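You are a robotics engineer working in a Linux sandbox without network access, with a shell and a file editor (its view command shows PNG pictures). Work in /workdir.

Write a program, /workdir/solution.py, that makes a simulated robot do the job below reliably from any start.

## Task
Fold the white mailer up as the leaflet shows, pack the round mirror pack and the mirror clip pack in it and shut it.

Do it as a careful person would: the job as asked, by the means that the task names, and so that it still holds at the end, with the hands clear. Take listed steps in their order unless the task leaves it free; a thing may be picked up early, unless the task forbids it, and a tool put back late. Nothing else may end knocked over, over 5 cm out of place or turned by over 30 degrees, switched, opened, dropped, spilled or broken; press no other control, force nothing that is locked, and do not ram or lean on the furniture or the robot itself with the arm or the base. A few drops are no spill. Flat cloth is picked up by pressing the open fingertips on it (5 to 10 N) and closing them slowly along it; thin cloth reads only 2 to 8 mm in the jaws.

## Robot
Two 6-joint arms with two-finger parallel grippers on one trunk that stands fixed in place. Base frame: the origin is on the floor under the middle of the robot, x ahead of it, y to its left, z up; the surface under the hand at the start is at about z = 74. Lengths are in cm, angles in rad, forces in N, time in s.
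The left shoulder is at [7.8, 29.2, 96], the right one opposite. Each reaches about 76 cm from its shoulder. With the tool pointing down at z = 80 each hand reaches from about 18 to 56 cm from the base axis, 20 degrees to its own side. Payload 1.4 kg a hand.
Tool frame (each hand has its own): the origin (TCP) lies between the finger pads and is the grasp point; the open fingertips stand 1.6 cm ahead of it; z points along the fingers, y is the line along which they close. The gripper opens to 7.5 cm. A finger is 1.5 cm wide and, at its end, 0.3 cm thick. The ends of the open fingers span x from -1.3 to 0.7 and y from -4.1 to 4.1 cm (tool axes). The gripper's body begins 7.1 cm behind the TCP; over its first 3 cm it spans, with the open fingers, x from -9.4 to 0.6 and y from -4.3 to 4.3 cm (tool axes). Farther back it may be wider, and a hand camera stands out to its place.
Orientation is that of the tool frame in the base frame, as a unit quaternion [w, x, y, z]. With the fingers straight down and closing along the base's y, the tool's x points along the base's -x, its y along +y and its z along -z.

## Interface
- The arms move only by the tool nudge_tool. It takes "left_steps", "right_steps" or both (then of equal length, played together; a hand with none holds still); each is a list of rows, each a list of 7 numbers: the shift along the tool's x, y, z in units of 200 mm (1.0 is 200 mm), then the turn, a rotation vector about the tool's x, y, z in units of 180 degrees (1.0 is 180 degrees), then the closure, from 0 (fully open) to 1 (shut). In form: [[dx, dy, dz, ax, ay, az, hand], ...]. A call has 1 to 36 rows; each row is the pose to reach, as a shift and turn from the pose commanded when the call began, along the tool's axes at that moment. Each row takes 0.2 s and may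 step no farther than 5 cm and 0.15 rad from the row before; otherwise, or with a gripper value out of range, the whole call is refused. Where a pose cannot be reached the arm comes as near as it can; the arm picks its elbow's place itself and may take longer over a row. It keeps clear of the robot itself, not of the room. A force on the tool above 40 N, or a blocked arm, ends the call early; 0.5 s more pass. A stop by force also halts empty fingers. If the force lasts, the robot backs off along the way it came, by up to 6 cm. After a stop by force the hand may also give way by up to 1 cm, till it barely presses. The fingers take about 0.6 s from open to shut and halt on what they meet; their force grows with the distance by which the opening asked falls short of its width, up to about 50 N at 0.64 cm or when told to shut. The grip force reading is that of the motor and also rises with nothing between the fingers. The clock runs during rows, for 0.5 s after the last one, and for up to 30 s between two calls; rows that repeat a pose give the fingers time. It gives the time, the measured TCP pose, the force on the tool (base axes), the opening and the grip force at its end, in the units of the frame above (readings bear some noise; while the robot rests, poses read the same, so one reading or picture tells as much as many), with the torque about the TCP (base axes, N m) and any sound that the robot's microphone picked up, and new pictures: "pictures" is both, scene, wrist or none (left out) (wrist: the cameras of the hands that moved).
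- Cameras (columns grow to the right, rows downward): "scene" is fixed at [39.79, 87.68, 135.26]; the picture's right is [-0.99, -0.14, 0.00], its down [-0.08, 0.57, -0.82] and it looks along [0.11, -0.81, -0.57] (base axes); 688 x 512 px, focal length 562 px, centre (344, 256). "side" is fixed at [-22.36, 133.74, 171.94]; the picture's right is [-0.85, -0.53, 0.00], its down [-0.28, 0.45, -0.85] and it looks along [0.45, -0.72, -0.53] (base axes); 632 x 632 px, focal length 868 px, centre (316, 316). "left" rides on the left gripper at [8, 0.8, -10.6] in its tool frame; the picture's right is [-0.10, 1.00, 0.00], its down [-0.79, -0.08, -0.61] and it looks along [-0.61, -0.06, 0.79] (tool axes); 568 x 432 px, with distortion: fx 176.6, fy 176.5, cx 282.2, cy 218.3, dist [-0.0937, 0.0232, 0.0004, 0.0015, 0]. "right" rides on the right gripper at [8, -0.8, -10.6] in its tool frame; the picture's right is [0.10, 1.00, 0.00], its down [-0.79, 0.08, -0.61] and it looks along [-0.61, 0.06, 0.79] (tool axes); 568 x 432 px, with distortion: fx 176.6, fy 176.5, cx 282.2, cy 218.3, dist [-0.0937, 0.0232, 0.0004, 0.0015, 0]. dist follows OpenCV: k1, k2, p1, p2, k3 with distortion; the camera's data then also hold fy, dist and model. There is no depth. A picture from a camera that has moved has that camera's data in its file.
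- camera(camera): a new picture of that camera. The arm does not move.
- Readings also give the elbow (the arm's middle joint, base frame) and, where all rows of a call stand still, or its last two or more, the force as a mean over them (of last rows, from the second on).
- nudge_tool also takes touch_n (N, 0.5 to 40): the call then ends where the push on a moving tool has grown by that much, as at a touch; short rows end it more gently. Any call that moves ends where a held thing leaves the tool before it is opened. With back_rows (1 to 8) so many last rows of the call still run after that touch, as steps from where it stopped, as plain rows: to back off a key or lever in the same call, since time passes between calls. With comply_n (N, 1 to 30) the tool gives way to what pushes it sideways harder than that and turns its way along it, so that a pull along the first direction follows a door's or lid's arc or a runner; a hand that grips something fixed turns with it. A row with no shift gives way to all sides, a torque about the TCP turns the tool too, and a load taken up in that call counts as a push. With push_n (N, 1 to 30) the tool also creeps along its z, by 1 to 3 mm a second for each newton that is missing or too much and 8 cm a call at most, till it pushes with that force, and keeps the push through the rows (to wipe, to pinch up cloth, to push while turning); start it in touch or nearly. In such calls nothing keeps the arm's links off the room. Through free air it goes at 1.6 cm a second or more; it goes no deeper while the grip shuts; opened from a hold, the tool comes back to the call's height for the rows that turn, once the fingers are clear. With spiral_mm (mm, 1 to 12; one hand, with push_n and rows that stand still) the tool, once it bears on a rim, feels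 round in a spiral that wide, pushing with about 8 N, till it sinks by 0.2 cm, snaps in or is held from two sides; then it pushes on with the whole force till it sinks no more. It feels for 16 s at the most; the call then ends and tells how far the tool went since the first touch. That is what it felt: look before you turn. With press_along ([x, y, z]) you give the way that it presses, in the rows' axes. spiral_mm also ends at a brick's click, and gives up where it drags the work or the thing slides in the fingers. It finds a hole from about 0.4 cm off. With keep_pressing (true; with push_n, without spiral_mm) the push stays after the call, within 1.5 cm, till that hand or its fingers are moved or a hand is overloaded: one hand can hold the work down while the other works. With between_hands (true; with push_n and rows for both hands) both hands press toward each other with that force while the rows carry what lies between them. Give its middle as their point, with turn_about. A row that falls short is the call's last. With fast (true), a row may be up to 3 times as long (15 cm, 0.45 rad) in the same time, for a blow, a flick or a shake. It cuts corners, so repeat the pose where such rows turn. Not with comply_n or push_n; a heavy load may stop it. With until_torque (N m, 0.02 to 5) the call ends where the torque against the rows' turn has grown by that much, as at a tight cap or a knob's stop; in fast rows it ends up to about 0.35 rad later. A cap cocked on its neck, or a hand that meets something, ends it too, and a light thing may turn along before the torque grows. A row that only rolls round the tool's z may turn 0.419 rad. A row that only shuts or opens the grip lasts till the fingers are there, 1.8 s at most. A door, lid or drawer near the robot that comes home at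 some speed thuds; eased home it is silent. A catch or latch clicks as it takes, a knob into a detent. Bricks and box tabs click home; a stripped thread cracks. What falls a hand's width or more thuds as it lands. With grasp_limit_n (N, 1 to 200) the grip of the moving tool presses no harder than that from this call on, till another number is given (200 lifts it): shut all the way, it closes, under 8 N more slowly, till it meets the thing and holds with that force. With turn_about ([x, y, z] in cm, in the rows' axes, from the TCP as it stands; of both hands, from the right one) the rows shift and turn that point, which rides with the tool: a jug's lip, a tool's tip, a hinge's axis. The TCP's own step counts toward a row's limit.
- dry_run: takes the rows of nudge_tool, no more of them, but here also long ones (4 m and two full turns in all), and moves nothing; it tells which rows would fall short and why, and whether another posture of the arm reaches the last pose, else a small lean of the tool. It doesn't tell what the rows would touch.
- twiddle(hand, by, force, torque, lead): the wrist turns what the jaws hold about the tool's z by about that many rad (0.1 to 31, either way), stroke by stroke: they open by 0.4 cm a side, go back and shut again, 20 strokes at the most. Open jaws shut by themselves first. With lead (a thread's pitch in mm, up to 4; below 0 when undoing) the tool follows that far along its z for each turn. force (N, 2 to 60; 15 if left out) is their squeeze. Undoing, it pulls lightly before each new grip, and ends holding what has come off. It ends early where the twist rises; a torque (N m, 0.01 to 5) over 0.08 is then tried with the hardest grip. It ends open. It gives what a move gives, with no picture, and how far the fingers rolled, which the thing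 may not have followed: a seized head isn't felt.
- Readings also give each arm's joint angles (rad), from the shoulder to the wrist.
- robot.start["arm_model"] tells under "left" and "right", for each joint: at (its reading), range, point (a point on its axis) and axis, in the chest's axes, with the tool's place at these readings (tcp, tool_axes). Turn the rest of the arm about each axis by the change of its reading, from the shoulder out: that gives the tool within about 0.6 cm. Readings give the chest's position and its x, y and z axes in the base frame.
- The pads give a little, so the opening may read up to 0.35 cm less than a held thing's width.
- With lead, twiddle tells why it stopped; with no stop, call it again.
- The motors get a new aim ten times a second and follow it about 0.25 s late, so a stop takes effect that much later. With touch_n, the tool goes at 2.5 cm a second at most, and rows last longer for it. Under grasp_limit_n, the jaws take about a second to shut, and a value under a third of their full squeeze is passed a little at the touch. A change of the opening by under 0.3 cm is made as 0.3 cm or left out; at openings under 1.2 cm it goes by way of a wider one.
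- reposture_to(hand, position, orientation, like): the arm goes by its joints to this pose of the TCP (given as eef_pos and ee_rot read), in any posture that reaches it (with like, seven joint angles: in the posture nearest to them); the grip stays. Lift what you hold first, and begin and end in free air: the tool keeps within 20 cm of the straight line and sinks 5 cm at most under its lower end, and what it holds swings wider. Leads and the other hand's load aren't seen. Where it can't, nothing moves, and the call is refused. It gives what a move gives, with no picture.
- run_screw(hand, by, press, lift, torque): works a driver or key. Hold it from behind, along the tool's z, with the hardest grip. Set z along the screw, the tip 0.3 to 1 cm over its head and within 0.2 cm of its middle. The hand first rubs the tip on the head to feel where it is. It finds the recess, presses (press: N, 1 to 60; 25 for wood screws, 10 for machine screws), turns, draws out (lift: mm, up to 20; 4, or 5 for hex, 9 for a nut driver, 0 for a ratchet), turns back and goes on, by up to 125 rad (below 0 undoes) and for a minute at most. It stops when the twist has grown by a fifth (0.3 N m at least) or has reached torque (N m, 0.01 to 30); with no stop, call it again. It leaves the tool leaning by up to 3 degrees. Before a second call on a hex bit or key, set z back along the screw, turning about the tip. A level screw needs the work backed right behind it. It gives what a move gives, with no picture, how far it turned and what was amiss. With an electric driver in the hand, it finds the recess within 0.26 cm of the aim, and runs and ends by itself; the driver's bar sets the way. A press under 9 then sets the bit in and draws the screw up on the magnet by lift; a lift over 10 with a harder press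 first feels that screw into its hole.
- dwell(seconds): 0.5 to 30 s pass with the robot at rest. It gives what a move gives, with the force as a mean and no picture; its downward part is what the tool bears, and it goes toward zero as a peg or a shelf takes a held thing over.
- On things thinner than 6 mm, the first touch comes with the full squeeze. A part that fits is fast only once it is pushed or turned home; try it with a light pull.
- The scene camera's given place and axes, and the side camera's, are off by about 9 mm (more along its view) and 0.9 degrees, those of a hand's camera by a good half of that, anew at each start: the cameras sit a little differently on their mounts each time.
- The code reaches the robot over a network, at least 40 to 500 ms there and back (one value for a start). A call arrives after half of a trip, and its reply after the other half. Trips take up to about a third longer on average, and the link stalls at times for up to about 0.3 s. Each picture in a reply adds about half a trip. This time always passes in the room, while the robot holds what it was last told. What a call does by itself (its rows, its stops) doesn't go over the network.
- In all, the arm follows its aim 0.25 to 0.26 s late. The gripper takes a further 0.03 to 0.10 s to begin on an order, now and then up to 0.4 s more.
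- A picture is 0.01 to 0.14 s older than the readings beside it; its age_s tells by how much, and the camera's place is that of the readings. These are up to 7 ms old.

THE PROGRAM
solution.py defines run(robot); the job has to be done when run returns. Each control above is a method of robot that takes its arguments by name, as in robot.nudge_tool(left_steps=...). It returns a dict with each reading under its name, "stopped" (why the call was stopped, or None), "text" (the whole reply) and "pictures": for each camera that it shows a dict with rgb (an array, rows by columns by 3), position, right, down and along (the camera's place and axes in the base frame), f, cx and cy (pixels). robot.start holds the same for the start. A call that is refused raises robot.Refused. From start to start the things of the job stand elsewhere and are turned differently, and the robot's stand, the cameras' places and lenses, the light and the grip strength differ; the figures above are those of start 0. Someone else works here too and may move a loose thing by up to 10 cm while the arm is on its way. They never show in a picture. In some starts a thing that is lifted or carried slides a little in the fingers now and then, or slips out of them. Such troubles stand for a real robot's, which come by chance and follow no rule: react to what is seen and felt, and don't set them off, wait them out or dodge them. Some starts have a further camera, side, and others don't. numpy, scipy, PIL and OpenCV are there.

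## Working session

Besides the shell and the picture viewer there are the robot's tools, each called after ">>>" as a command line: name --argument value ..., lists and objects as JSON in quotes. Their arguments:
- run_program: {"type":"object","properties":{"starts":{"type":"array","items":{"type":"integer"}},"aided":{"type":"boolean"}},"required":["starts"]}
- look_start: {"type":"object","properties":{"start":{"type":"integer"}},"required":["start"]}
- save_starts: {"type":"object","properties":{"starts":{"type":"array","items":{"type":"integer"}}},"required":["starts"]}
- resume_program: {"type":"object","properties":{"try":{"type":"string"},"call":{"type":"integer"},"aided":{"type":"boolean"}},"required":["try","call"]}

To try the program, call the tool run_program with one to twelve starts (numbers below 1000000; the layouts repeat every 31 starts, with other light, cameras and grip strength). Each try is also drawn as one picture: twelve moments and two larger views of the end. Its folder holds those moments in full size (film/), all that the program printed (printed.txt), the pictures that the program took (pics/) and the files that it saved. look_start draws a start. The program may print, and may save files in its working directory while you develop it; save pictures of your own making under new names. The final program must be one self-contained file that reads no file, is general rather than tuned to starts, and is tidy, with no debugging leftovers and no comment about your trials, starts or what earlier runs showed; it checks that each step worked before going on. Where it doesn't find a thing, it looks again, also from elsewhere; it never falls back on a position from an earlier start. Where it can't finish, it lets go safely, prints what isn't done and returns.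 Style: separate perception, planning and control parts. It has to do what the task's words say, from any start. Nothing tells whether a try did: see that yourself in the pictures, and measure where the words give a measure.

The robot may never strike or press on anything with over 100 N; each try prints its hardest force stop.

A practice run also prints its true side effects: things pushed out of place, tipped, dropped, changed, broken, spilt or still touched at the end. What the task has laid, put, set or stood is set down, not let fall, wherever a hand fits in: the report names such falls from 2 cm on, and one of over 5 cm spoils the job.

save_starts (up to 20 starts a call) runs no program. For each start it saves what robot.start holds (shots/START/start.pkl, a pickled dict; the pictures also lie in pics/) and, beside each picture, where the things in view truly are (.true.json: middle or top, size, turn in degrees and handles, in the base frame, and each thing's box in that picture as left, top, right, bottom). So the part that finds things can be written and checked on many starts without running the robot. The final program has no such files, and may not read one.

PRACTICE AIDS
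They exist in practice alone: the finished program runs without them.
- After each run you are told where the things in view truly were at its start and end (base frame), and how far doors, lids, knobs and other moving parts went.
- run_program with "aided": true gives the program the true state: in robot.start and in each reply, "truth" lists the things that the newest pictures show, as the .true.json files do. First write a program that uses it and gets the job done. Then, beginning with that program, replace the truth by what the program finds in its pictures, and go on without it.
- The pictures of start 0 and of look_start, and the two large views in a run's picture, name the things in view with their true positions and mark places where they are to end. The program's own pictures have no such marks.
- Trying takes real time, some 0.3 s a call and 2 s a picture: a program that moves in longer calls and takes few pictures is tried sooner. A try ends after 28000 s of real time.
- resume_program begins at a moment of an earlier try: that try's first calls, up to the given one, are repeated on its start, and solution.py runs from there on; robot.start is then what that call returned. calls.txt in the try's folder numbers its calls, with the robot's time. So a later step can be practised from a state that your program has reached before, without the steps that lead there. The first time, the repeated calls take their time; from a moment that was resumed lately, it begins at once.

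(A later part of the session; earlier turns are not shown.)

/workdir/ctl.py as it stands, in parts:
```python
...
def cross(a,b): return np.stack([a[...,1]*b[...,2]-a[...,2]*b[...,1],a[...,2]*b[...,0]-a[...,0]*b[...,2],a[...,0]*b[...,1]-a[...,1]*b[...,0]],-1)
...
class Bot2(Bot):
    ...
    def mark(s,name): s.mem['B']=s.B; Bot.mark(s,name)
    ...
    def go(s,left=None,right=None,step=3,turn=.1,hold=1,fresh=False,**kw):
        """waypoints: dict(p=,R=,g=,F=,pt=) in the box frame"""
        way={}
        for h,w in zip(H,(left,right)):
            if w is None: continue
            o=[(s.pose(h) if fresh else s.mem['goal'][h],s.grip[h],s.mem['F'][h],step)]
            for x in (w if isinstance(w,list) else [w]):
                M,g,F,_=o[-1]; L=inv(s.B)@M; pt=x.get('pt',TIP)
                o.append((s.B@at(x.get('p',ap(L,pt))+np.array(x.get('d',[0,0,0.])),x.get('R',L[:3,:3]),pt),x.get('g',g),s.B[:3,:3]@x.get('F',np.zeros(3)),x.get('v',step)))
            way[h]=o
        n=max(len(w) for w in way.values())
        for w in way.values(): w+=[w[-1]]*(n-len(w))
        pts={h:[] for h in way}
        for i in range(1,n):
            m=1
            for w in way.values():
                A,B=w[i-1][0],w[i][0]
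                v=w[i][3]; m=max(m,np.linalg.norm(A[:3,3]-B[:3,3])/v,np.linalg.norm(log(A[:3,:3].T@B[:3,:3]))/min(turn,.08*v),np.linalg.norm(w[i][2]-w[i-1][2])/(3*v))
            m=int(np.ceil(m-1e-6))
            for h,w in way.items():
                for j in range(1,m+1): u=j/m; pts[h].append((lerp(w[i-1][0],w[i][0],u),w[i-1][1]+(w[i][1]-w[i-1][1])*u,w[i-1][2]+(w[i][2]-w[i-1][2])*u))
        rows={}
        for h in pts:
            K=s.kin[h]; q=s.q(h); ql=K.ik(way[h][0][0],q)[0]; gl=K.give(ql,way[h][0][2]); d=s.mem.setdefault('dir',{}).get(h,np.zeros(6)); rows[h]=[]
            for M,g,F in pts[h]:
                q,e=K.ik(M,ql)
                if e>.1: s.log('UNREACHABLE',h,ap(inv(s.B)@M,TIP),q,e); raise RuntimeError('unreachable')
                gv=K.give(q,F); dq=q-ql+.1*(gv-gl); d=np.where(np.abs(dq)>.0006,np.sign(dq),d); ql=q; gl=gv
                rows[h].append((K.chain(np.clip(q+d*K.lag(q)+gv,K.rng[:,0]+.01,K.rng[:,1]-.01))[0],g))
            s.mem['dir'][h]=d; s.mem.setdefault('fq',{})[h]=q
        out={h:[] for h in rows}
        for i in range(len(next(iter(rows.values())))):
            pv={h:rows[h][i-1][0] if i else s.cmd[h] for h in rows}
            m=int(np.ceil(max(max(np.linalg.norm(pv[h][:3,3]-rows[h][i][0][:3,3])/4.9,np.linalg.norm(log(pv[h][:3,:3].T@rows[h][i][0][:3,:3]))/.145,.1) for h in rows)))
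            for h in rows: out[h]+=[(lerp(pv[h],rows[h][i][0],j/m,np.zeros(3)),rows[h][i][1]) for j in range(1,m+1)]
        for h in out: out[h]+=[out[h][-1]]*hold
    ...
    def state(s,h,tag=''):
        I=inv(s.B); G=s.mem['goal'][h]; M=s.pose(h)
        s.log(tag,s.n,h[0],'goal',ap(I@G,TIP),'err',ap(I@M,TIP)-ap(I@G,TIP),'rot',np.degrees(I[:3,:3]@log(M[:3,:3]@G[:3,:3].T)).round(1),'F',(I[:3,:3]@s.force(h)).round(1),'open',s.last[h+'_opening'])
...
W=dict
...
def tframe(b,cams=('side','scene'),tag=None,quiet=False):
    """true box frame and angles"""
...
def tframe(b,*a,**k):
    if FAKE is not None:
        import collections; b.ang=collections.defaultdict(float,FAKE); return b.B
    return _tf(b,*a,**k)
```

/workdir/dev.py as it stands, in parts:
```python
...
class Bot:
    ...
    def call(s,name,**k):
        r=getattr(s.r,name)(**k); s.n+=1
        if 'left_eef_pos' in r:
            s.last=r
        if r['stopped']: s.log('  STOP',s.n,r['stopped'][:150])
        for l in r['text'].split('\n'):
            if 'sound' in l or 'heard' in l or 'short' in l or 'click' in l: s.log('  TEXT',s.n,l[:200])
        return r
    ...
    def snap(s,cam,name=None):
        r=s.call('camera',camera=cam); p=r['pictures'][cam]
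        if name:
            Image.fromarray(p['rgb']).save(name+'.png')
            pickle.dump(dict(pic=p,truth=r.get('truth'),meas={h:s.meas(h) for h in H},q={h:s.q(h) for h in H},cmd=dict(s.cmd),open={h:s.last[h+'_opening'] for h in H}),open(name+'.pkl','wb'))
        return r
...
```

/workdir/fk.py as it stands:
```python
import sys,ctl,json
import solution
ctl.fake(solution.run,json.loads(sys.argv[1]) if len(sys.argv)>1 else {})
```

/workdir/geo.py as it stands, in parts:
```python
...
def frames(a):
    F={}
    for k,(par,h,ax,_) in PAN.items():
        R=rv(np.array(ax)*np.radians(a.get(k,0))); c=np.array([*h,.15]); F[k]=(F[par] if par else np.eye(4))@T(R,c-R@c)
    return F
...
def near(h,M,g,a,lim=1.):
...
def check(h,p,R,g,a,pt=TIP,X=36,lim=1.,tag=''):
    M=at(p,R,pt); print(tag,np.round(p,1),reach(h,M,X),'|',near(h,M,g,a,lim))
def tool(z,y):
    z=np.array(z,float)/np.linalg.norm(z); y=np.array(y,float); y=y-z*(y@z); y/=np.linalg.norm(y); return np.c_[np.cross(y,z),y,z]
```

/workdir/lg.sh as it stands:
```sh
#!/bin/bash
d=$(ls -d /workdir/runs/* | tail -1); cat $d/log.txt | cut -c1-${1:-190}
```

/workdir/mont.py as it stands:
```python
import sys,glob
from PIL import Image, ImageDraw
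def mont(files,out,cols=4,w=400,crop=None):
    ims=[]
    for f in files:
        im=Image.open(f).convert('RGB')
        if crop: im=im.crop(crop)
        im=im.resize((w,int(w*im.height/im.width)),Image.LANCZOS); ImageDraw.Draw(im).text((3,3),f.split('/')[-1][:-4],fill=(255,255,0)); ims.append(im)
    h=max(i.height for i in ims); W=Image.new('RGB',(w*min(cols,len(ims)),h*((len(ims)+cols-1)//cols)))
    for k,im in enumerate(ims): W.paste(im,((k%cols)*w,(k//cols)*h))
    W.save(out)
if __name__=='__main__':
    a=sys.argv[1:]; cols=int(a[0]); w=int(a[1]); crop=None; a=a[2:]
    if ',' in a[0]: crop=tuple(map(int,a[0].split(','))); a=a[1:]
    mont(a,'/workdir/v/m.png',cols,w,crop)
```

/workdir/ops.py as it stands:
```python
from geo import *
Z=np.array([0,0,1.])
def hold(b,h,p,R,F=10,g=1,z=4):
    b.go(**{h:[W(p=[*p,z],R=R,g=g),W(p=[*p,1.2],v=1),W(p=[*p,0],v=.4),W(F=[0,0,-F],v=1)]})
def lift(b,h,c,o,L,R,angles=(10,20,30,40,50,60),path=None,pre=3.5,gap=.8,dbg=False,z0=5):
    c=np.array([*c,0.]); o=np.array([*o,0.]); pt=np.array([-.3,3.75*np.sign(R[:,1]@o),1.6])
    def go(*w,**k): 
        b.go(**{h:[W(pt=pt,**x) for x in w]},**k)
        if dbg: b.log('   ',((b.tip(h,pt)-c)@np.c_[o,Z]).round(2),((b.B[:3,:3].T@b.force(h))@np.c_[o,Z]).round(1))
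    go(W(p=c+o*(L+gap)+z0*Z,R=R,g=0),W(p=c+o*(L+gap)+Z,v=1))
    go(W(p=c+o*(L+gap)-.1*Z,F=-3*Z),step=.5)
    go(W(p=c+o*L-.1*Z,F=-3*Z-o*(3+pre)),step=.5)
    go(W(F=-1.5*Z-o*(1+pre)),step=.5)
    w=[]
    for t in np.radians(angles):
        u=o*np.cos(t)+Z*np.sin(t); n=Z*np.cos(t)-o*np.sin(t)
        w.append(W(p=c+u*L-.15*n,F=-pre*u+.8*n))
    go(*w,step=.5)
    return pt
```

```bash
cd /workdir && python3 - <<'E'
s=open('ops.py').read()
s=s.replace("pt=np.array([-.3,3.75*np.sign(R[:,1]@o),1.6])","pt=np.array([-.3-np.clip(R[2,0]*5,-.7,.7),3.75*np.sign(R[:,1]@o),1.6])")
s+='''
def wingpose(bw,l,w,ps,out=0,off=0,s=1):
    n='llw' if s>0 else 'rlw'; F=frames({'bw':bw,'l':l,n:w})[n]; psi=np.radians(ps)
    R=F[:3,:3]@tool([np.sin(psi),-s*np.cos(psi),0],[0,0,-s])
    return dict(p=ap(F,[20.5,12.0*s,.15+off])-out*R[:,2],R=R)
'''
open('ops.py','w').write(s)
E
cat > solution.py <<'E'
import sys; sys.path.insert(0,'/workdir')
from ops import *
def run(robot):
    b=Bot2(robot,'/workdir/runs/016_start1/m1.pkl'); b.B=tframe(b)
    b.go(left=W(p=[10,20,8]))
    hold(b,'right',(16,-5),ori(30,30,20)); b.state('right')
    pt=lift(b,'left',(20.3,9.72),(0,1),5.63,tool([.45,-.2,-1],[0,1,0]),angles=(10,20,30,40,50,60,70),dbg=True); tframe(b,('left',)); b.snap('side','s1')
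    b.go(left=W(d=[0,5,0],v=1)); tframe(b,('left',)); b.go(left=W(d=[0,0,3]),right=W(d=[0,0,3]))
    b.mark('m2')
    hold(b,'right',(-1,-4),ori(30,60,25)); b.B=tframe(b,('left','side'))
    b.mark('m3')
    w=b.ang['llw']; P=wingpose
    b.go(left=[W(**P(0,0,w,8,7),g=.65),W(**P(0,0,w,8,0,.3),v=.7),W(**P(0,0,40,8,0,.6),v=.7)]); b.state('left'); b.snap('side','s2')
    b.go(left=W(**P(0,0,40,8),g=1),hold=5,grasp_limit_n=15); b.state('left'); tframe(b,('left',))
    for k,a in enumerate([(15,-2,38,6),(30,-5,35,4),(45,-10,33,-2),(60,-15,30,-8),(75,-20,25,-15),(90,-25,20,-22),(105,-30,12,-26),(120,-35,5,-30),(140,-40,-5,-30),(156,-42,-10,-30)]):
        b.go(left=W(**P(*a),v=1))
        if k%2: b.state('left'); tframe(b,('side','left'))
    b.snap('side','s3'); b.call('dwell',seconds=20)
    b.go(left=[W(**P(*a),v=1) for a in [(140,-40,-5,-30),(120,-35,0,-30),(105,-28,0,-30),(92,-22,0,-30)]])
    b.go(left=W(g=.3),hold=3); tframe(b); b.go(left=W(**P(92,-22,0,-30,8)),step=1); tframe(b); b.snap('side','s4'); b.mark('m4')
E
python3 fk.py '{"llw":30}'
```

```text
UNREACHABLE left [ 9.54 15.46 15.45] [ 0.04  0.92  1.04  1.5   0.54 -1.59] 1.1917130434558991Traceback (most recent call last):
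  File "/workdir/fk.py", line 3, in <module>
    ctl.fake(solution.run,json.loads(sys.argv[1]) if len(sys.argv)>1 else {})
    ~~~~~~~~^^^^^^^^^^^^^^^^^^^^^^^^^^^^^^^^^^^^^^^^^^^^^^^^^^^^^^^^^^^^^^^^^
  File "/workdir/ctl.py", line 172, in fake
    global FAKE; FAKE=ang; os.chdir('/workdir/v'); fn(Fake()); print('fake ok')
                                                   ~~^^^^^^^^
  File "/workdir/solution.py", line 20, in run
    b.go(left=W(g=.3),hold=3); tframe(b); b.go(left=W(**P(92,-22,0,-30,8)),step=1); tframe(b); b.snap('side','s4'); b.mark('m4')
                                          ~~~~^^^^^^^^^^^^^^^^^^^^^^^^^^^^^^^^^^^^
  File "/workdir/ctl.py", line 85, in go
    if e>.1: s.log('UNREACHABLE',h,ap(inv(s.B)@M,TIP),q,e); raise RuntimeError('unreachable')
                                                            ^^^^^^^^^^^^^^^^^^^^^^^^^^^^^^^^^
RuntimeError: unreachable
```

```bash
cd /workdir && python3 - <<'E'
s=open('solution.py').read()
s=s.replace("(105,-28,0,-30),(92,-22,0,-30)]","(105,-28,0,-25)]").replace("b.go(left=W(**P(92,-22,0,-30,8)),step=1)","b.go(left=W(d=[0,8,0]),step=1)")
open('solution.py','w').write(s)
E
python3 fk.py '{"llw":30}'
```

```text
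fake ok
```

>>> resume_program --try "016_start1" --call 125 --aided true

```text
start 1: the program crashed; ended at 146 s after 27 calls; force stops 0; side effects: mailer is still touched; picture: runs/019_start1/film.png
truly, at the start (base frame, cm): white mailer middle [41.9, 0.4, 74.1], turned -102.0 degrees; round mirror pack middle [47.3, 37.3, 75.0], turned 138.0 degrees; white mailer inside top [42.3, 0.3, 74.3], turned -102.0 degrees; mirror clip pack middle [47.7, -33.3, 75.0], turned -54.0 degrees; white mailer right front ear middle [29.4, -10.8, 74.1], turned to -0.0 degrees (shut 90.0, open 0.0); white mailer left front ear middle [35.0, 15.6, 74.1], turned to -0.0 degrees (shut 90.0, open 0.0); white mailer right outer wall middle [38.9, -13.5, 74.1], turned to 0.0 degrees (shut 90.0, open 0.0); white mailer right wall top middle [38.1, -17.1, 74.1], turned to 0.0 degrees (shut 90.0, open 0.0); white mailer left wall top middle [45.6, 17.9, 74.1], turned to 0.0 degrees (shut 90.0, open 0.0); white mailer left outer wall middle [44.8, 14.3, 74.1], turned to 0.0 degrees (shut 90.0, open 0.0); white mailer right inner wall middle [37.4, -20.7, 74.1], turned to 0.0 degrees (shut 90.0, open 0.0); white mailer left inner wall middle [46.3, 21.4, 74.1], turned to 0.0 degrees (shut 90.0, open 0.0); white mailer front wall middle [32.1, 2.4, 74.1], turned to 0.0 degrees (shut 90.0, open 0.0); white mailer right back ear middle [48.7, -14.9, 74.1], turned to 0.0 degrees (shut 90.0, open 0.0); white mailer left back ear middle [54.3, 11.5, 74.1], turned to 0.0 degrees (shut 90.0, open 0.0); white mailer back wall middle [51.7, -1.7, 74.1], turned to -0.0 degrees (shut 90.0, open 0.0)
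truly, at the end (base frame, cm): white mailer middle [36.5, -0.2, 74.1], turned -92.0 degrees; round mirror pack middle [47.3, 37.3, 75.0], turned 138.0 degrees; white mailer inside top [36.9, -0.2, 74.3], turned -92.0 degrees; mirror clip pack middle [47.7, -33.3, 75.0], turned -54.0 degrees; white mailer right outer wall middle [36.0, -14.4, 74.1], turned to 0.0 degrees (shut 90.0, open 0.0); white mailer front wall middle [26.5, 0.1, 74.2], turned to 0.1 degrees (shut 90.0, open 0.0); white mailer left lid wing middle [56.9, 11.3, 74.2], turned to 0.0 degrees (shut 90.0, open 0.0); white mailer right front ear middle [26.2, -13.3, 74.2], turned to 0.0 degrees (shut 90.0, open 0.0); white mailer back wall middle [46.5, -0.5, 74.1], turned to -0.0 degrees (shut 90.0, open 0.0); white mailer right wall top middle [35.9, -18.1, 74.2], turned to 0.0 degrees (shut 90.0, open 0.0); white mailer left back ear middle [46.8, 13.0, 74.2], turned to 0.0 degrees (shut 90.0, open 0.0); white mailer right back ear middle [45.9, -14.0, 74.2], turned to 0.1 degrees (shut 90.0, open 0.0); white mailer right inner wall middle [35.8, -21.7, 74.2], turned to 0.0 degrees (shut 90.0, open 0.0); white mailer lid middle [56.3, -0.9, 74.2], turned to 0.0 degrees (shut 90.0, open 0.0); white mailer tuck flap middle [65.8, -1.2, 74.2], turned to 0.0 degrees (shut 90.0, open 0.0); white mailer left outer wall middle [37.0, 14.0, 74.1], turned to 0.0 degrees (shut 90.0, open 0.0)
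truly, parts that move: white mailer right front ear turns from 90 (shut) to 0 (open) degrees: -0 at the start, -0 to -0 on the way, 0 at the end; white mailer left front ear turns from 90 (shut) to 0 (open) degrees: -0 at the start, -0 to -0 on the way, 0 at the end; white mailer right outer wall turns from 90 (shut) to 0 (open) degrees: 0 at the start, 0 to 0 on the way, 0 at the end; white mailer right wall top turns from 90 (shut) to 0 (open) degrees: 0 at the start, 0 to 0 on the way, 0 at the end; white mailer left wall top turns from 90 (shut) to 0 (open) degrees: 0 at the start, 0 to 0 on the way, 0 at the end; white mailer left outer wall turns from 90 (shut) to 0 (open) degrees: 0 at the start, 0 to 0 on the way, 0 at the end; white mailer right inner wall turns from 90 (shut) to 0 (open) degrees: 0 at the start, 0 to 0 on the way, 0 at the end; white mailer left inner wall turns from 90 (shut) to 0 (open) degrees: 0 at the start, 0 to 0 on the way, 0 at the end
Traceback (most recent call last):
  File "solution.py", line 13, in run
    b.go(left=[W(**P(0,0,w,8,7),g=.65),W(**P(0,0,w,8,0,.3),v=.7),W(**P(0,0,40,8,0,.6),v=.7)]); b.state('left'); b.snap('side','s2')
    ~~~~^^^^^^^^^^^^^^^^^^^^^^^^^^^^^^^^^^^^^^^^^^^^^^^^^^^^^^^^^^^^^^^^^^^^^^^^^^^^^^^^^^^^^
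  File "/workdir/ctl.py", line 85, in go
    if e>.1: s.log('UNREACHABLE',h,ap(inv(s.B)@M,TIP),q,e); raise RuntimeError('unreachable')
                                                            ^^^^^^^^^^^^^^^^^^^^^^^^^^^^^^^^^
RuntimeError: unreachable
```

```bash
cd /workdir && ./lg.sh; python3 mont.py 4 380 150,60,600,480 runs/019_start1/s?.png
```

```text
T 127 [36.5 -0.2] -2.0 
 131 r goal [16. -5. -0.] err [-0.49 -0.22  0.25] rot [-0.6  0.9 -0.1] F [-3.3 -1.5 15.6] open 0.0
    [6.56 0.65] [-0.4  1.9]
    [6.64 0.06] [0.6 8.2]
    [5.57 0.13] [11.2  8.4]
    [5.6  0.19] [6.6 5.8]
    [1.29 3.68] [ 5.3 -0.1]
T 142 [36.5 -0.2] -2.1 
T 146 [36.5 -0.2] -2.1 
MARK m2 call 148
T 152 [36.5 -0.2] -2.0 
MARK m3 call 152
UNREACHABLE left [19.6  18.54  0.75] [-0.11  1.82  0.22  1.04  0.1   0.02] 0.14195882459690007
```

View /workdir/v/m.png

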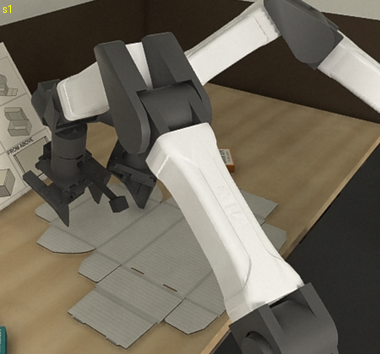

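```bash
cd /workdir && cat >> ops.py <<'E'
def trial(b,h,c,o,L,lam,side,dn,pre,key,rise=1.3,gap=.8,g=0):
    o3=np.array([*o,0.]); t=np.cross(Z,o3); t*=np.sign(t[0]+.01*t[1]); y=o3*(1 if abs(o[1])>.5 else -1)*np.sign(o[1] or 1)
    R=tool(-Z-o3*np.tan(np.radians(lam))+t*np.tan(np.radians(side)),y if abs(o[1])>.5 else [-1 if h=='left' else 1,0,0])
    c=np.array([*c,0.]); o=o3; pt=np.array([-.3-np.clip(R[2,0]*5,-.7,.7),(3.75 if g==0 else -.3)*np.sign(R[:,1]@o),1.6]); out=[]
    def go(*w,**k):
        b.go(**{h:[W(pt=pt,**x) for x in w]},**k); out.append('%.2f,%.2f'%tuple((b.tip(h,pt)-c-o*L)@np.c_[o,Z]))
    b.go(**{h:W(pt=pt,p=c+o*(L+gap)+3*Z,R=R,g=g)})
    go(W(p=c+o*(L+gap)+Z,v=1),W(p=c+o*(L+gap)-.1*Z,F=-dn*Z),step=.5)
    go(W(p=c+o*L-.1*Z,F=-dn*Z-o*(dn+pre)),step=.5)
    go(W(F=-.5*dn*Z-o*(1+pre)),step=.5)
    go(W(p=c+o*(L-.15)+rise*Z,F=-pre*o),step=.3)
    tframe(b,(h,),quiet=True); b.log(lam,side,dn,pre,g,*out,'ANG',b.ang.get(key))
    b.go(**{h:[W(d=o*2.5,v=.7),W(d=2*Z)]})
E
cat > solution.py <<'E'
import sys; sys.path.insert(0,'/workdir')
from ops import *
def run(robot):
    b=Bot2(robot,'/workdir/runs/016_start1/m1.pkl'); b.B=tframe(b); b.dry=False
    b.go(left=W(p=[10,20,8]))
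    hold(b,'right',(9.5,-5),ori(30,30,20))
    for lam,side,dn,pre in [(6,0,3,3.5),(12,0,3,3.5),(20,0,3,3.5),(30,0,3,3.5),(6,12,3,3.5),(12,12,3,3.5),(6,24,3,3.5),(12,24,3,3.5),(12,24,6,3.5),(6,0,3,2)]:
        trial(b,'left',(9.3,10.5),(0,1),6.15,lam,side,dn,pre,'lbe')
    b.go(right=W(d=[0,0,3])); hold(b,'right',(18,-5),ori(30,30,20))
    for lam,side,dn,pre in [(6,24,3,3.5),(12,24,3,3.5),(12,24,6,3.5),(6,24,3,6),(20,24,3,6)]:
        trial(b,'left',(20.3,9.72),(0,1),5.63,lam,side,dn,pre,'llw')
    b.go(right=W(d=[0,0,3]),left=W(p=[0,14,5])); hold(b,'right',(-1,-5),ori(30,60,30)); b.B=tframe(b)
    for lam,side,dn,pre in [(6,0,3,3.5),(12,0,3,3.5),(20,0,3,3.5),(12,0,3,6)]:
        trial(b,'left',(-6.65,7),(-1,0),6.65,lam,side,dn,pre,'fw')
    tframe(b)
E
python3 fk.py 2>&1 | tail -3
```

```text
    if e>.1: s.log('UNREACHABLE',h,ap(inv(s.B)@M,TIP),q,e); raise RuntimeError('unreachable')
                                                            ^^^^^^^^^^^^^^^^^^^^^^^^^^^^^^^^^
RuntimeError: unreachable
```

```bash
cd /workdir && sed -i 's/global FAKE; FAKE=ang; os.chdir(.\/workdir\/v.); fn(Fake()); print(.fake ok.)/global FAKE; FAKE=ang; os.chdir("\/workdir\/v")\n    try: fn(Fake()); print("fake ok")\n    except RuntimeError:\n        import traceback; print([(f.lineno,f.name) for f in traceback.extract_tb(sys.exc_info()[2])[1:]])/' ctl.py && python3 fk.py
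```

```text
UNREACHABLE left [-9.15  7.82  3.58] [0.76 0.24 2.39 0.37 1.69 2.02] 1.1722219912633858
[(14, 'run'), (31, 'trial'), (85, 'go')]
```

```bash
cd /workdir && sed -i "s/\[-1 if h=='left' else 1,0,0\]/[1 if h=='left' else -1,0,0]/" ops.py && sed -i "s/(-6.65,7),(-1,0)/(-6.65,8),(-1,0)/; s/hold(b,'right',(-1,-5),ori(30,60,30))/hold(b,'right',(-2,-8),ori(30,60,30))/" solution.py && python3 fk.py
```

```text
fake ok
```

>>> resume_program --try "016_start1" --call 125 --aided true

```text
start 1: the program crashed; ended at 320 s after 138 calls; force stops 1, the hardest at 40 N; side effects: mailer is still touched; picture: runs/020_start1/film.png
truly, at the start (base frame, cm): white mailer middle [41.9, 0.4, 74.1], turned -102.0 degrees; round mirror pack middle [47.3, 37.3, 75.0], turned 138.0 degrees; white mailer inside top [42.3, 0.3, 74.3], turned -102.0 degrees; mirror clip pack middle [47.7, -33.3, 75.0], turned -54.0 degrees; white mailer right front ear middle [29.4, -10.8, 74.1], turned to -0.0 degrees (shut 90.0, open 0.0); white mailer left front ear middle [35.0, 15.6, 74.1], turned to -0.0 degrees (shut 90.0, open 0.0); white mailer right outer wall middle [38.9, -13.5, 74.1], turned to 0.0 degrees (shut 90.0, open 0.0); white mailer right wall top middle [38.1, -17.1, 74.1], turned to 0.0 degrees (shut 90.0, open 0.0); white mailer left wall top middle [45.6, 17.9, 74.1], turned to 0.0 degrees (shut 90.0, open 0.0); white mailer left outer wall middle [44.8, 14.3, 74.1], turned to 0.0 degrees (shut 90.0, open 0.0); white mailer right inner wall middle [37.4, -20.7, 74.1], turned to 0.0 degrees (shut 90.0, open 0.0); white mailer left inner wall middle [46.3, 21.4, 74.1], turned to 0.0 degrees (shut 90.0, open 0.0); white mailer front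 wall middle [32.1, 2.4, 74.1], turned to 0.0 degrees (shut 90.0, open 0.0); white mailer right back ear middle [48.7, -14.9, 74.1], turned to 0.0 degrees (shut 90.0, open 0.0); white mailer left back ear middle [54.3, 11.5, 74.1], turned to 0.0 degrees (shut 90.0, open 0.0); white mailer back wall middle [51.7, -1.7, 74.1], turned to -0.0 degrees (shut 90.0, open 0.0)
truly, at the end (base frame, cm): white mailer middle [36.7, -0.2, 74.1], turned -93.0 degrees; round mirror pack middle [47.3, 37.3, 75.0], turned 138.0 degrees; white mailer inside top [37.1, -0.2, 74.3], turned -93.0 degrees; mirror clip pack middle [47.7, -33.3, 75.0], turned -54.0 degrees; white mailer left front ear middle [27.6, 13.8, 74.2], turned to 0.0 degrees (shut 90.0, open 0.0); white mailer right outer wall middle [35.9, -14.4, 74.2], turned to 0.0 degrees (shut 90.0, open 0.0); white mailer right front ear middle [26.1, -13.1, 74.2], turned to 0.0 degrees (shut 90.0, open 0.0); white mailer right wall top middle [35.7, -18.1, 74.2], turned to -0.0 degrees (shut 90.0, open 0.0); white mailer front wall middle [26.7, 0.3, 74.2], turned to 0.8 degrees (shut 90.0, open 0.0); white mailer left outer wall middle [37.5, 14.0, 74.2], turned to 0.0 degrees (shut 90.0, open 0.0); white mailer right inner wall middle [35.5, -21.7, 74.2], turned to -0.0 degrees (shut 90.0, open 0.0); white mailer right back ear middle [45.8, -14.2, 74.2], turned to 0.1 degrees (shut 90.0, open 0.0); white mailer left wall top middle [37.7, 17.6, 74.2], turned to 0.0 degrees (shut 90.0, open 0.0); white mailer back wall middle [46.7, -0.8, 74.2], turned to 0.0 degrees (shut 90.0, open 0.0); white mailer left inner wall middle [37.9, 21.3, 74.2], turned to 0.0 degrees (shut 90.0, open 0.0); white mailer left back ear middle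 [47.3, 12.7, 74.2], turned to 0.4 degrees (shut 90.0, open 0.0)
truly, parts that move: white mailer right front ear turns from 90 (shut) to 0 (open) degrees: -0 at the start, -0 to -0 on the way, 0 at the end; white mailer left front ear turns from 90 (shut) to 0 (open) degrees: -0 at the start, -0 to -0 on the way, 0 at the end; white mailer right outer wall turns from 90 (shut) to 0 (open) degrees: 0 at the start, 0 to 0.1 on the way, 0 at the end; white mailer right wall top turns from 90 (shut) to 0 (open) degrees: 0 at the start, 0 to 0 on the way, -0 at the end; white mailer left wall top turns from 90 (shut) to 0 (open) degrees: 0 at the start, 0 to 0 on the way, 0 at the end; white mailer left outer wall turns from 90 (shut) to 0 (open) degrees: 0 at the start, 0 to 0.1 on the way, 0 at the end; white mailer right inner wall turns from 90 (shut) to 0 (open) degrees: 0 at the start, 0 to 0 on the way, -0 at the end; white mailer left inner wall turns from 90 (shut) to 0 (open) degrees: 0 at the start, 0 to 0 on the way, 0 at the end
Traceback (most recent call last):
  File "solution.py", line 14, in run
    trial(b,'left',(-6.65,8),(-1,0),6.65,lam,side,dn,pre,'fw')
    ~~~~~^^^^^^^^^^^^^^^^^^^^^^^^^^^^^^^^^^^^^^^^^^^^^^^^^^^^^
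  File "/workdir/ops.py", line 32, in trial
    go(W(p=c+o*(L+gap)+Z,v=1),W(p=c+o*(L+gap)-.1*Z,F=-dn*Z),step=.5)
    ~~^^^^^^^^^^^^^^^^^^^^^^^^^^^^^^^^^^^^^^^^^^^^^^^^^^^^^^^^^^^^^^
  File "/workdir/ops.py", line 30, in go
    b.go(**{h:[W(pt=pt,**x) for x in w]},**k); out.append('%.2f,%.2f'%tuple((b.tip(h,pt)-c-o*L)@np.c_[o,Z]))
    ~~~~^^^^^^^^^^^^^^^^^^^^^^^^^^^^^^^^^^^^^
  File "/workdir/ctl.py", line 103, in go
    if r['stopped']: raise RuntimeError('stopped')
                     ^^^^^^^^^^^^^^^^^^^^^^^^^^^^^
RuntimeError: stopped
```

```bash
cd /workdir && ./lg.sh
```

```text
T 127 [36.5 -0.2] -2.0 
6 0 3 3.5 0 1.00,-0.08 -0.43,-0.03 -0.35,-0.01 -0.35,0.93 ANG 7.0
12 0 3 3.5 0 1.03,-0.05 -0.42,-0.01 -0.35,0.03 -0.34,0.99 ANG 7.4
20 0 3 3.5 0 1.09,-0.09 -0.42,0.03 -0.32,0.01 -0.34,1.04 ANG 7.6
30 0 3 3.5 0 1.03,-0.06 -0.42,0.06 -0.34,0.06 -1.57,1.45 ANG 0.8
6 12 3 3.5 0 0.87,-0.10 -0.37,-0.02 -0.34,-0.00 -0.36,0.83 ANG 6.9
12 12 3 3.5 0 1.08,-0.07 -0.10,-0.00 -0.10,-0.00 -1.81,1.48 ANG 0.5
6 24 3 3.5 0 1.09,-0.08 0.34,-0.02 0.30,-0.00 -1.86,1.53 ANG 0.3
12 24 3 3.5 0 1.09,-0.09 0.34,-0.04 0.36,-0.02 -1.71,1.50 ANG 0.3
12 24 6 3.5 0 1.09,-0.15 0.54,-0.07 0.78,-0.05 -1.70,1.39 ANG 0.3
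6 0 3 2 0 0.80,-0.07 0.05,-0.01 -0.01,-0.00 -0.83,1.37 ANG 0.4
6 24 3 3.5 0 1.13,0.08 -0.12,0.14 0.02,0.15 -1.53,1.17 ANG 0.0
12 24 3 3.5 0 1.07,0.08 -0.53,0.16 -0.39,0.19 -0.32,0.92 ANG 4.8
12 24 6 3.5 0 0.90,-0.02 -0.21,0.08 0.09,0.15 -0.31,0.72 ANG 3.6
6 24 3 6 0 0.55,0.06 -0.76,0.16 -0.59,0.17 -0.52,0.67 ANG 3.4
20 24 3 6 0 1.05,0.05 -0.73,0.20 -0.56,0.20 -0.53,0.81 ANG 4.2
T 240 [36.5 -0.3] -2.6 
6 0 3 3.5 0 1.28,-0.02 -0.16,0.03 -0.08,0.02 -1.88,1.73 ANG 0.8
12 0 3 3.5 0 1.30,0.01 0.12,0.08 0.02,0.06 -1.62,1.63 ANG 0.8
  TEXT 256 left hand out of reach, approached as far as the arm can: row 4 (row 4: the arm would meet the robot's body; short by 0.7 cm and 0.017 rad)
20 0 3 3.5 0 1.04,0.54 -2.90,1.48 -2.65,1.42 -2.46,2.87 ANG 0.8
  TEXT 261 left hand out of reach, approached as far as the arm can: row 4 (row 4: the arm would meet the robot's body; short by 1.1 cm and 0.017 rad)
  STOP 263 stopped in row 4 (left hand): the force on the tool passed its limit at 40 N (the readings are from after the stop); the commanded pose is now the mea
```

```bash
cd /workdir
python3 - <<'E'
s=open('ctl.py').read()
s=s.replace("s.mem['F'][h],step)]","s.mem['F'][h],step,0)]").replace("M,g,F,_=o[-1]","M,g,F,_,_=o[-1]").replace("x.get('v',step)))","x.get('v',step),x.get('n',0)))")
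s=s.replace("v=w[i][3]; m=max(m,","v=w[i][3]; m=max(m,w[i][4],")
s=s.replace("w[i-1][2]+(w[i][2]-w[i-1][2])*u))\n        rows={}","w[i-1][2]+(w[i][2]-w[i-1][2])*u,2/m if w[i][4] else 2))\n        rows={}")
s=s.replace("for M,g,F in pts[h]:","for M,g,F,ease in pts[h]:")
s=s.replace("d=np.where(np.abs(dq)>.0006,np.sign(dq),d); ql=q","d=d+np.clip(np.where(np.abs(dq)>.0003*ease,np.sign(dq),d)-d,-ease,ease); ql=q")
open('ctl.py','w').write(s)
s=open('ops.py').read()
a=s.index("    go(W(p=c+o*(L+gap)+z0*Z"); e=s.index("    go(*w,step=.5)")
s=s[:a]+'''    go(W(p=c+o*(L+gap)+z0*Z,R=R,g=0),W(p=c+o*(L+gap)+Z,v=1),W(p=c+o*(L+gap)-.1*Z,F=-3*Z,v=.4))
    go(W(p=c+o*(L-.4)-.1*Z,F=-3*Z-o*(2+pre)),step=.5)
    go(W(p=c+o*(L-.4)+.6*Z,F=-o*(1.5+pre),n=20))
    w=[]
    for t in np.radians(angles):
        u=o*np.cos(t)+Z*np.sin(t); n=Z*np.cos(t)-o*np.sin(t)
        w.append(W(p=c+u*(L-.3)-.15*n,F=-pre*u+.8*n))
'''+s[e:]
s=s.replace("angles=(10,20,30,40,50,60),path=None,pre=3.5,gap=.8","angles=(15,30,40,50,60),pre=3.5,gap=.6")
open('ops.py','w').write(s)
E
cp runs/019_start1/solution.py solution.py; sed -i 's/angles=(10,20,30,40,50,60,70)/angles=(15,30,40,50,60,70)/' solution.py; python3 fk.py '{"llw":30}'
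```

```text
fake ok
```

>>> resume_program --try "016_start1" --call 125 --aided true

```text
start 1: the program crashed; ended at 148 s after 25 calls; force stops 0; side effects: mailer is still touched; picture: runs/021_start1/film.png
truly, at the start (base frame, cm): white mailer middle [41.9, 0.4, 74.1], turned -102.0 degrees; round mirror pack middle [47.3, 37.3, 75.0], turned 138.0 degrees; white mailer inside top [42.3, 0.3, 74.3], turned -102.0 degrees; mirror clip pack middle [47.7, -33.3, 75.0], turned -54.0 degrees; white mailer right front ear middle [29.4, -10.8, 74.1], turned to -0.0 degrees (shut 90.0, open 0.0); white mailer left front ear middle [35.0, 15.6, 74.1], turned to -0.0 degrees (shut 90.0, open 0.0); white mailer right outer wall middle [38.9, -13.5, 74.1], turned to 0.0 degrees (shut 90.0, open 0.0); white mailer right wall top middle [38.1, -17.1, 74.1], turned to 0.0 degrees (shut 90.0, open 0.0); white mailer left wall top middle [45.6, 17.9, 74.1], turned to 0.0 degrees (shut 90.0, open 0.0); white mailer left outer wall middle [44.8, 14.3, 74.1], turned to 0.0 degrees (shut 90.0, open 0.0); white mailer right inner wall middle [37.4, -20.7, 74.1], turned to 0.0 degrees (shut 90.0, open 0.0); white mailer left inner wall middle [46.3, 21.4, 74.1], turned to 0.0 degrees (shut 90.0, open 0.0); white mailer front wall middle [32.1, 2.4, 74.1], turned to 0.0 degrees (shut 90.0, open 0.0); white mailer right back ear middle [48.7, -14.9, 74.1], turned to 0.0 degrees (shut 90.0, open 0.0); white mailer left back ear middle [54.3, 11.5, 74.1], turned to 0.0 degrees (shut 90.0, open 0.0); white mailer back wall middle [51.7, -1.7, 74.1], turned to -0.0 degrees (shut 90.0, open 0.0)
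truly, at the end (base frame, cm): white mailer middle [36.4, -0.2, 74.1], turned -92.0 degrees; round mirror pack middle [47.3, 37.3, 75.0], turned 138.0 degrees; white mailer inside top [36.8, -0.2, 74.3], turned -92.0 degrees; mirror clip pack middle [47.7, -33.3, 75.0], turned -54.0 degrees; white mailer right outer wall middle [35.9, -14.4, 74.1], turned to 0.0 degrees (shut 90.0, open 0.0); white mailer left lid wing middle [56.8, 11.3, 74.2], turned to 0.0 degrees (shut 90.0, open 0.0); white mailer front wall middle [26.5, 0.2, 74.2], turned to 0.1 degrees (shut 90.0, open 0.0); white mailer right front ear middle [26.1, -13.3, 74.2], turned to 0.0 degrees (shut 90.0, open 0.0); white mailer right wall top middle [35.8, -18.1, 74.2], turned to 0.0 degrees (shut 90.0, open 0.0); white mailer back wall middle [46.5, -0.6, 74.1], turned to -0.0 degrees (shut 90.0, open 0.0); white mailer left back ear middle [46.8, 12.9, 74.2], turned to 0.0 degrees (shut 90.0, open 0.0); white mailer right back ear middle [45.8, -14.0, 74.2], turned to 0.1 degrees (shut 90.0, open 0.0); white mailer right inner wall middle [35.7, -21.7, 74.2], turned to 0.0 degrees (shut 90.0, open 0.0); white mailer lid middle [56.3, -0.9, 74.2], turned to 0.0 degrees (shut 90.0, open 0.0); white mailer tuck flap middle [65.8, -1.3, 74.2], turned to 0.0 degrees (shut 90.0, open 0.0); white mailer left outer wall middle [37.0, 14.0, 74.2], turned to 0.0 degrees (shut 90.0, open 0.0)
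truly, parts that move: white mailer right front ear turns from 90 (shut) to 0 (open) degrees: -0 at the start, -0 to -0 on the way, 0 at the end; white mailer left front ear turns from 90 (shut) to 0 (open) degrees: -0 at the start, -0 to -0 on the way, 0 at the end; white mailer right outer wall turns from 90 (shut) to 0 (open) degrees: 0 at the start, 0 to 0 on the way, 0 at the end; white mailer right wall top turns from 90 (shut) to 0 (open) degrees: 0 at the start, 0 to 0 on the way, 0 at the end; white mailer left wall top turns from 90 (shut) to 0 (open) degrees: 0 at the start, 0 to 0 on the way, 0 at the end; white mailer left outer wall turns from 90 (shut) to 0 (open) degrees: 0 at the start, 0 to 0 on the way, 0 at the end; white mailer right inner wall turns from 90 (shut) to 0 (open) degrees: 0 at the start, 0 to 0 on the way, 0 at the end; white mailer left inner wall turns from 90 (shut) to 0 (open) degrees: 0 at the start, 0 to 0 on the way, 0 at the end
Traceback (most recent call last):
  File "solution.py", line 13, in run
    b.go(left=[W(**P(0,0,w,8,7),g=.65),W(**P(0,0,w,8,0,.3),v=.7),W(**P(0,0,40,8,0,.6),v=.7)]); b.state('left'); b.snap('side','s2')
    ~~~~^^^^^^^^^^^^^^^^^^^^^^^^^^^^^^^^^^^^^^^^^^^^^^^^^^^^^^^^^^^^^^^^^^^^^^^^^^^^^^^^^^^^^
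  File "/workdir/ctl.py", line 85, in go
    if e>.1: s.log('UNREACHABLE',h,ap(inv(s.B)@M,TIP),q,e); raise RuntimeError('unreachable')
                                                            ^^^^^^^^^^^^^^^^^^^^^^^^^^^^^^^^^
RuntimeError: unreachable
```

```bash
cd /workdir && ./lg.sh; python3 mont.py 4 380 150,60,600,480 runs/021_start1/s?.png
```

```text
T 127 [36.5 -0.2] -2.0 
 131 r goal [16. -5. -0.] err [-0.35 -0.11  0.25] rot [-0.4  0.7  0. ] F [-0.   0.8 14.9] open 0.0
    [6.48 0.07] [1.2 8.1]
    [5.76 0.14] [8.6 6.7]
    [5.32 0.48] [ 5.3 -2.3]
    [1.11 3.51] [4.3 0.5]
T 140 [36.5 -0.2] -2.1 
T 144 [36.5 -0.2] -2.1 
MARK m2 call 146
T 150 [36.4 -0.2] -1.8 
MARK m3 call 150
UNREACHABLE left [19.53 18.93  0.15] [-0.12  1.87  0.22  0.93  0.07  0.11] 1.7475050838357122
```

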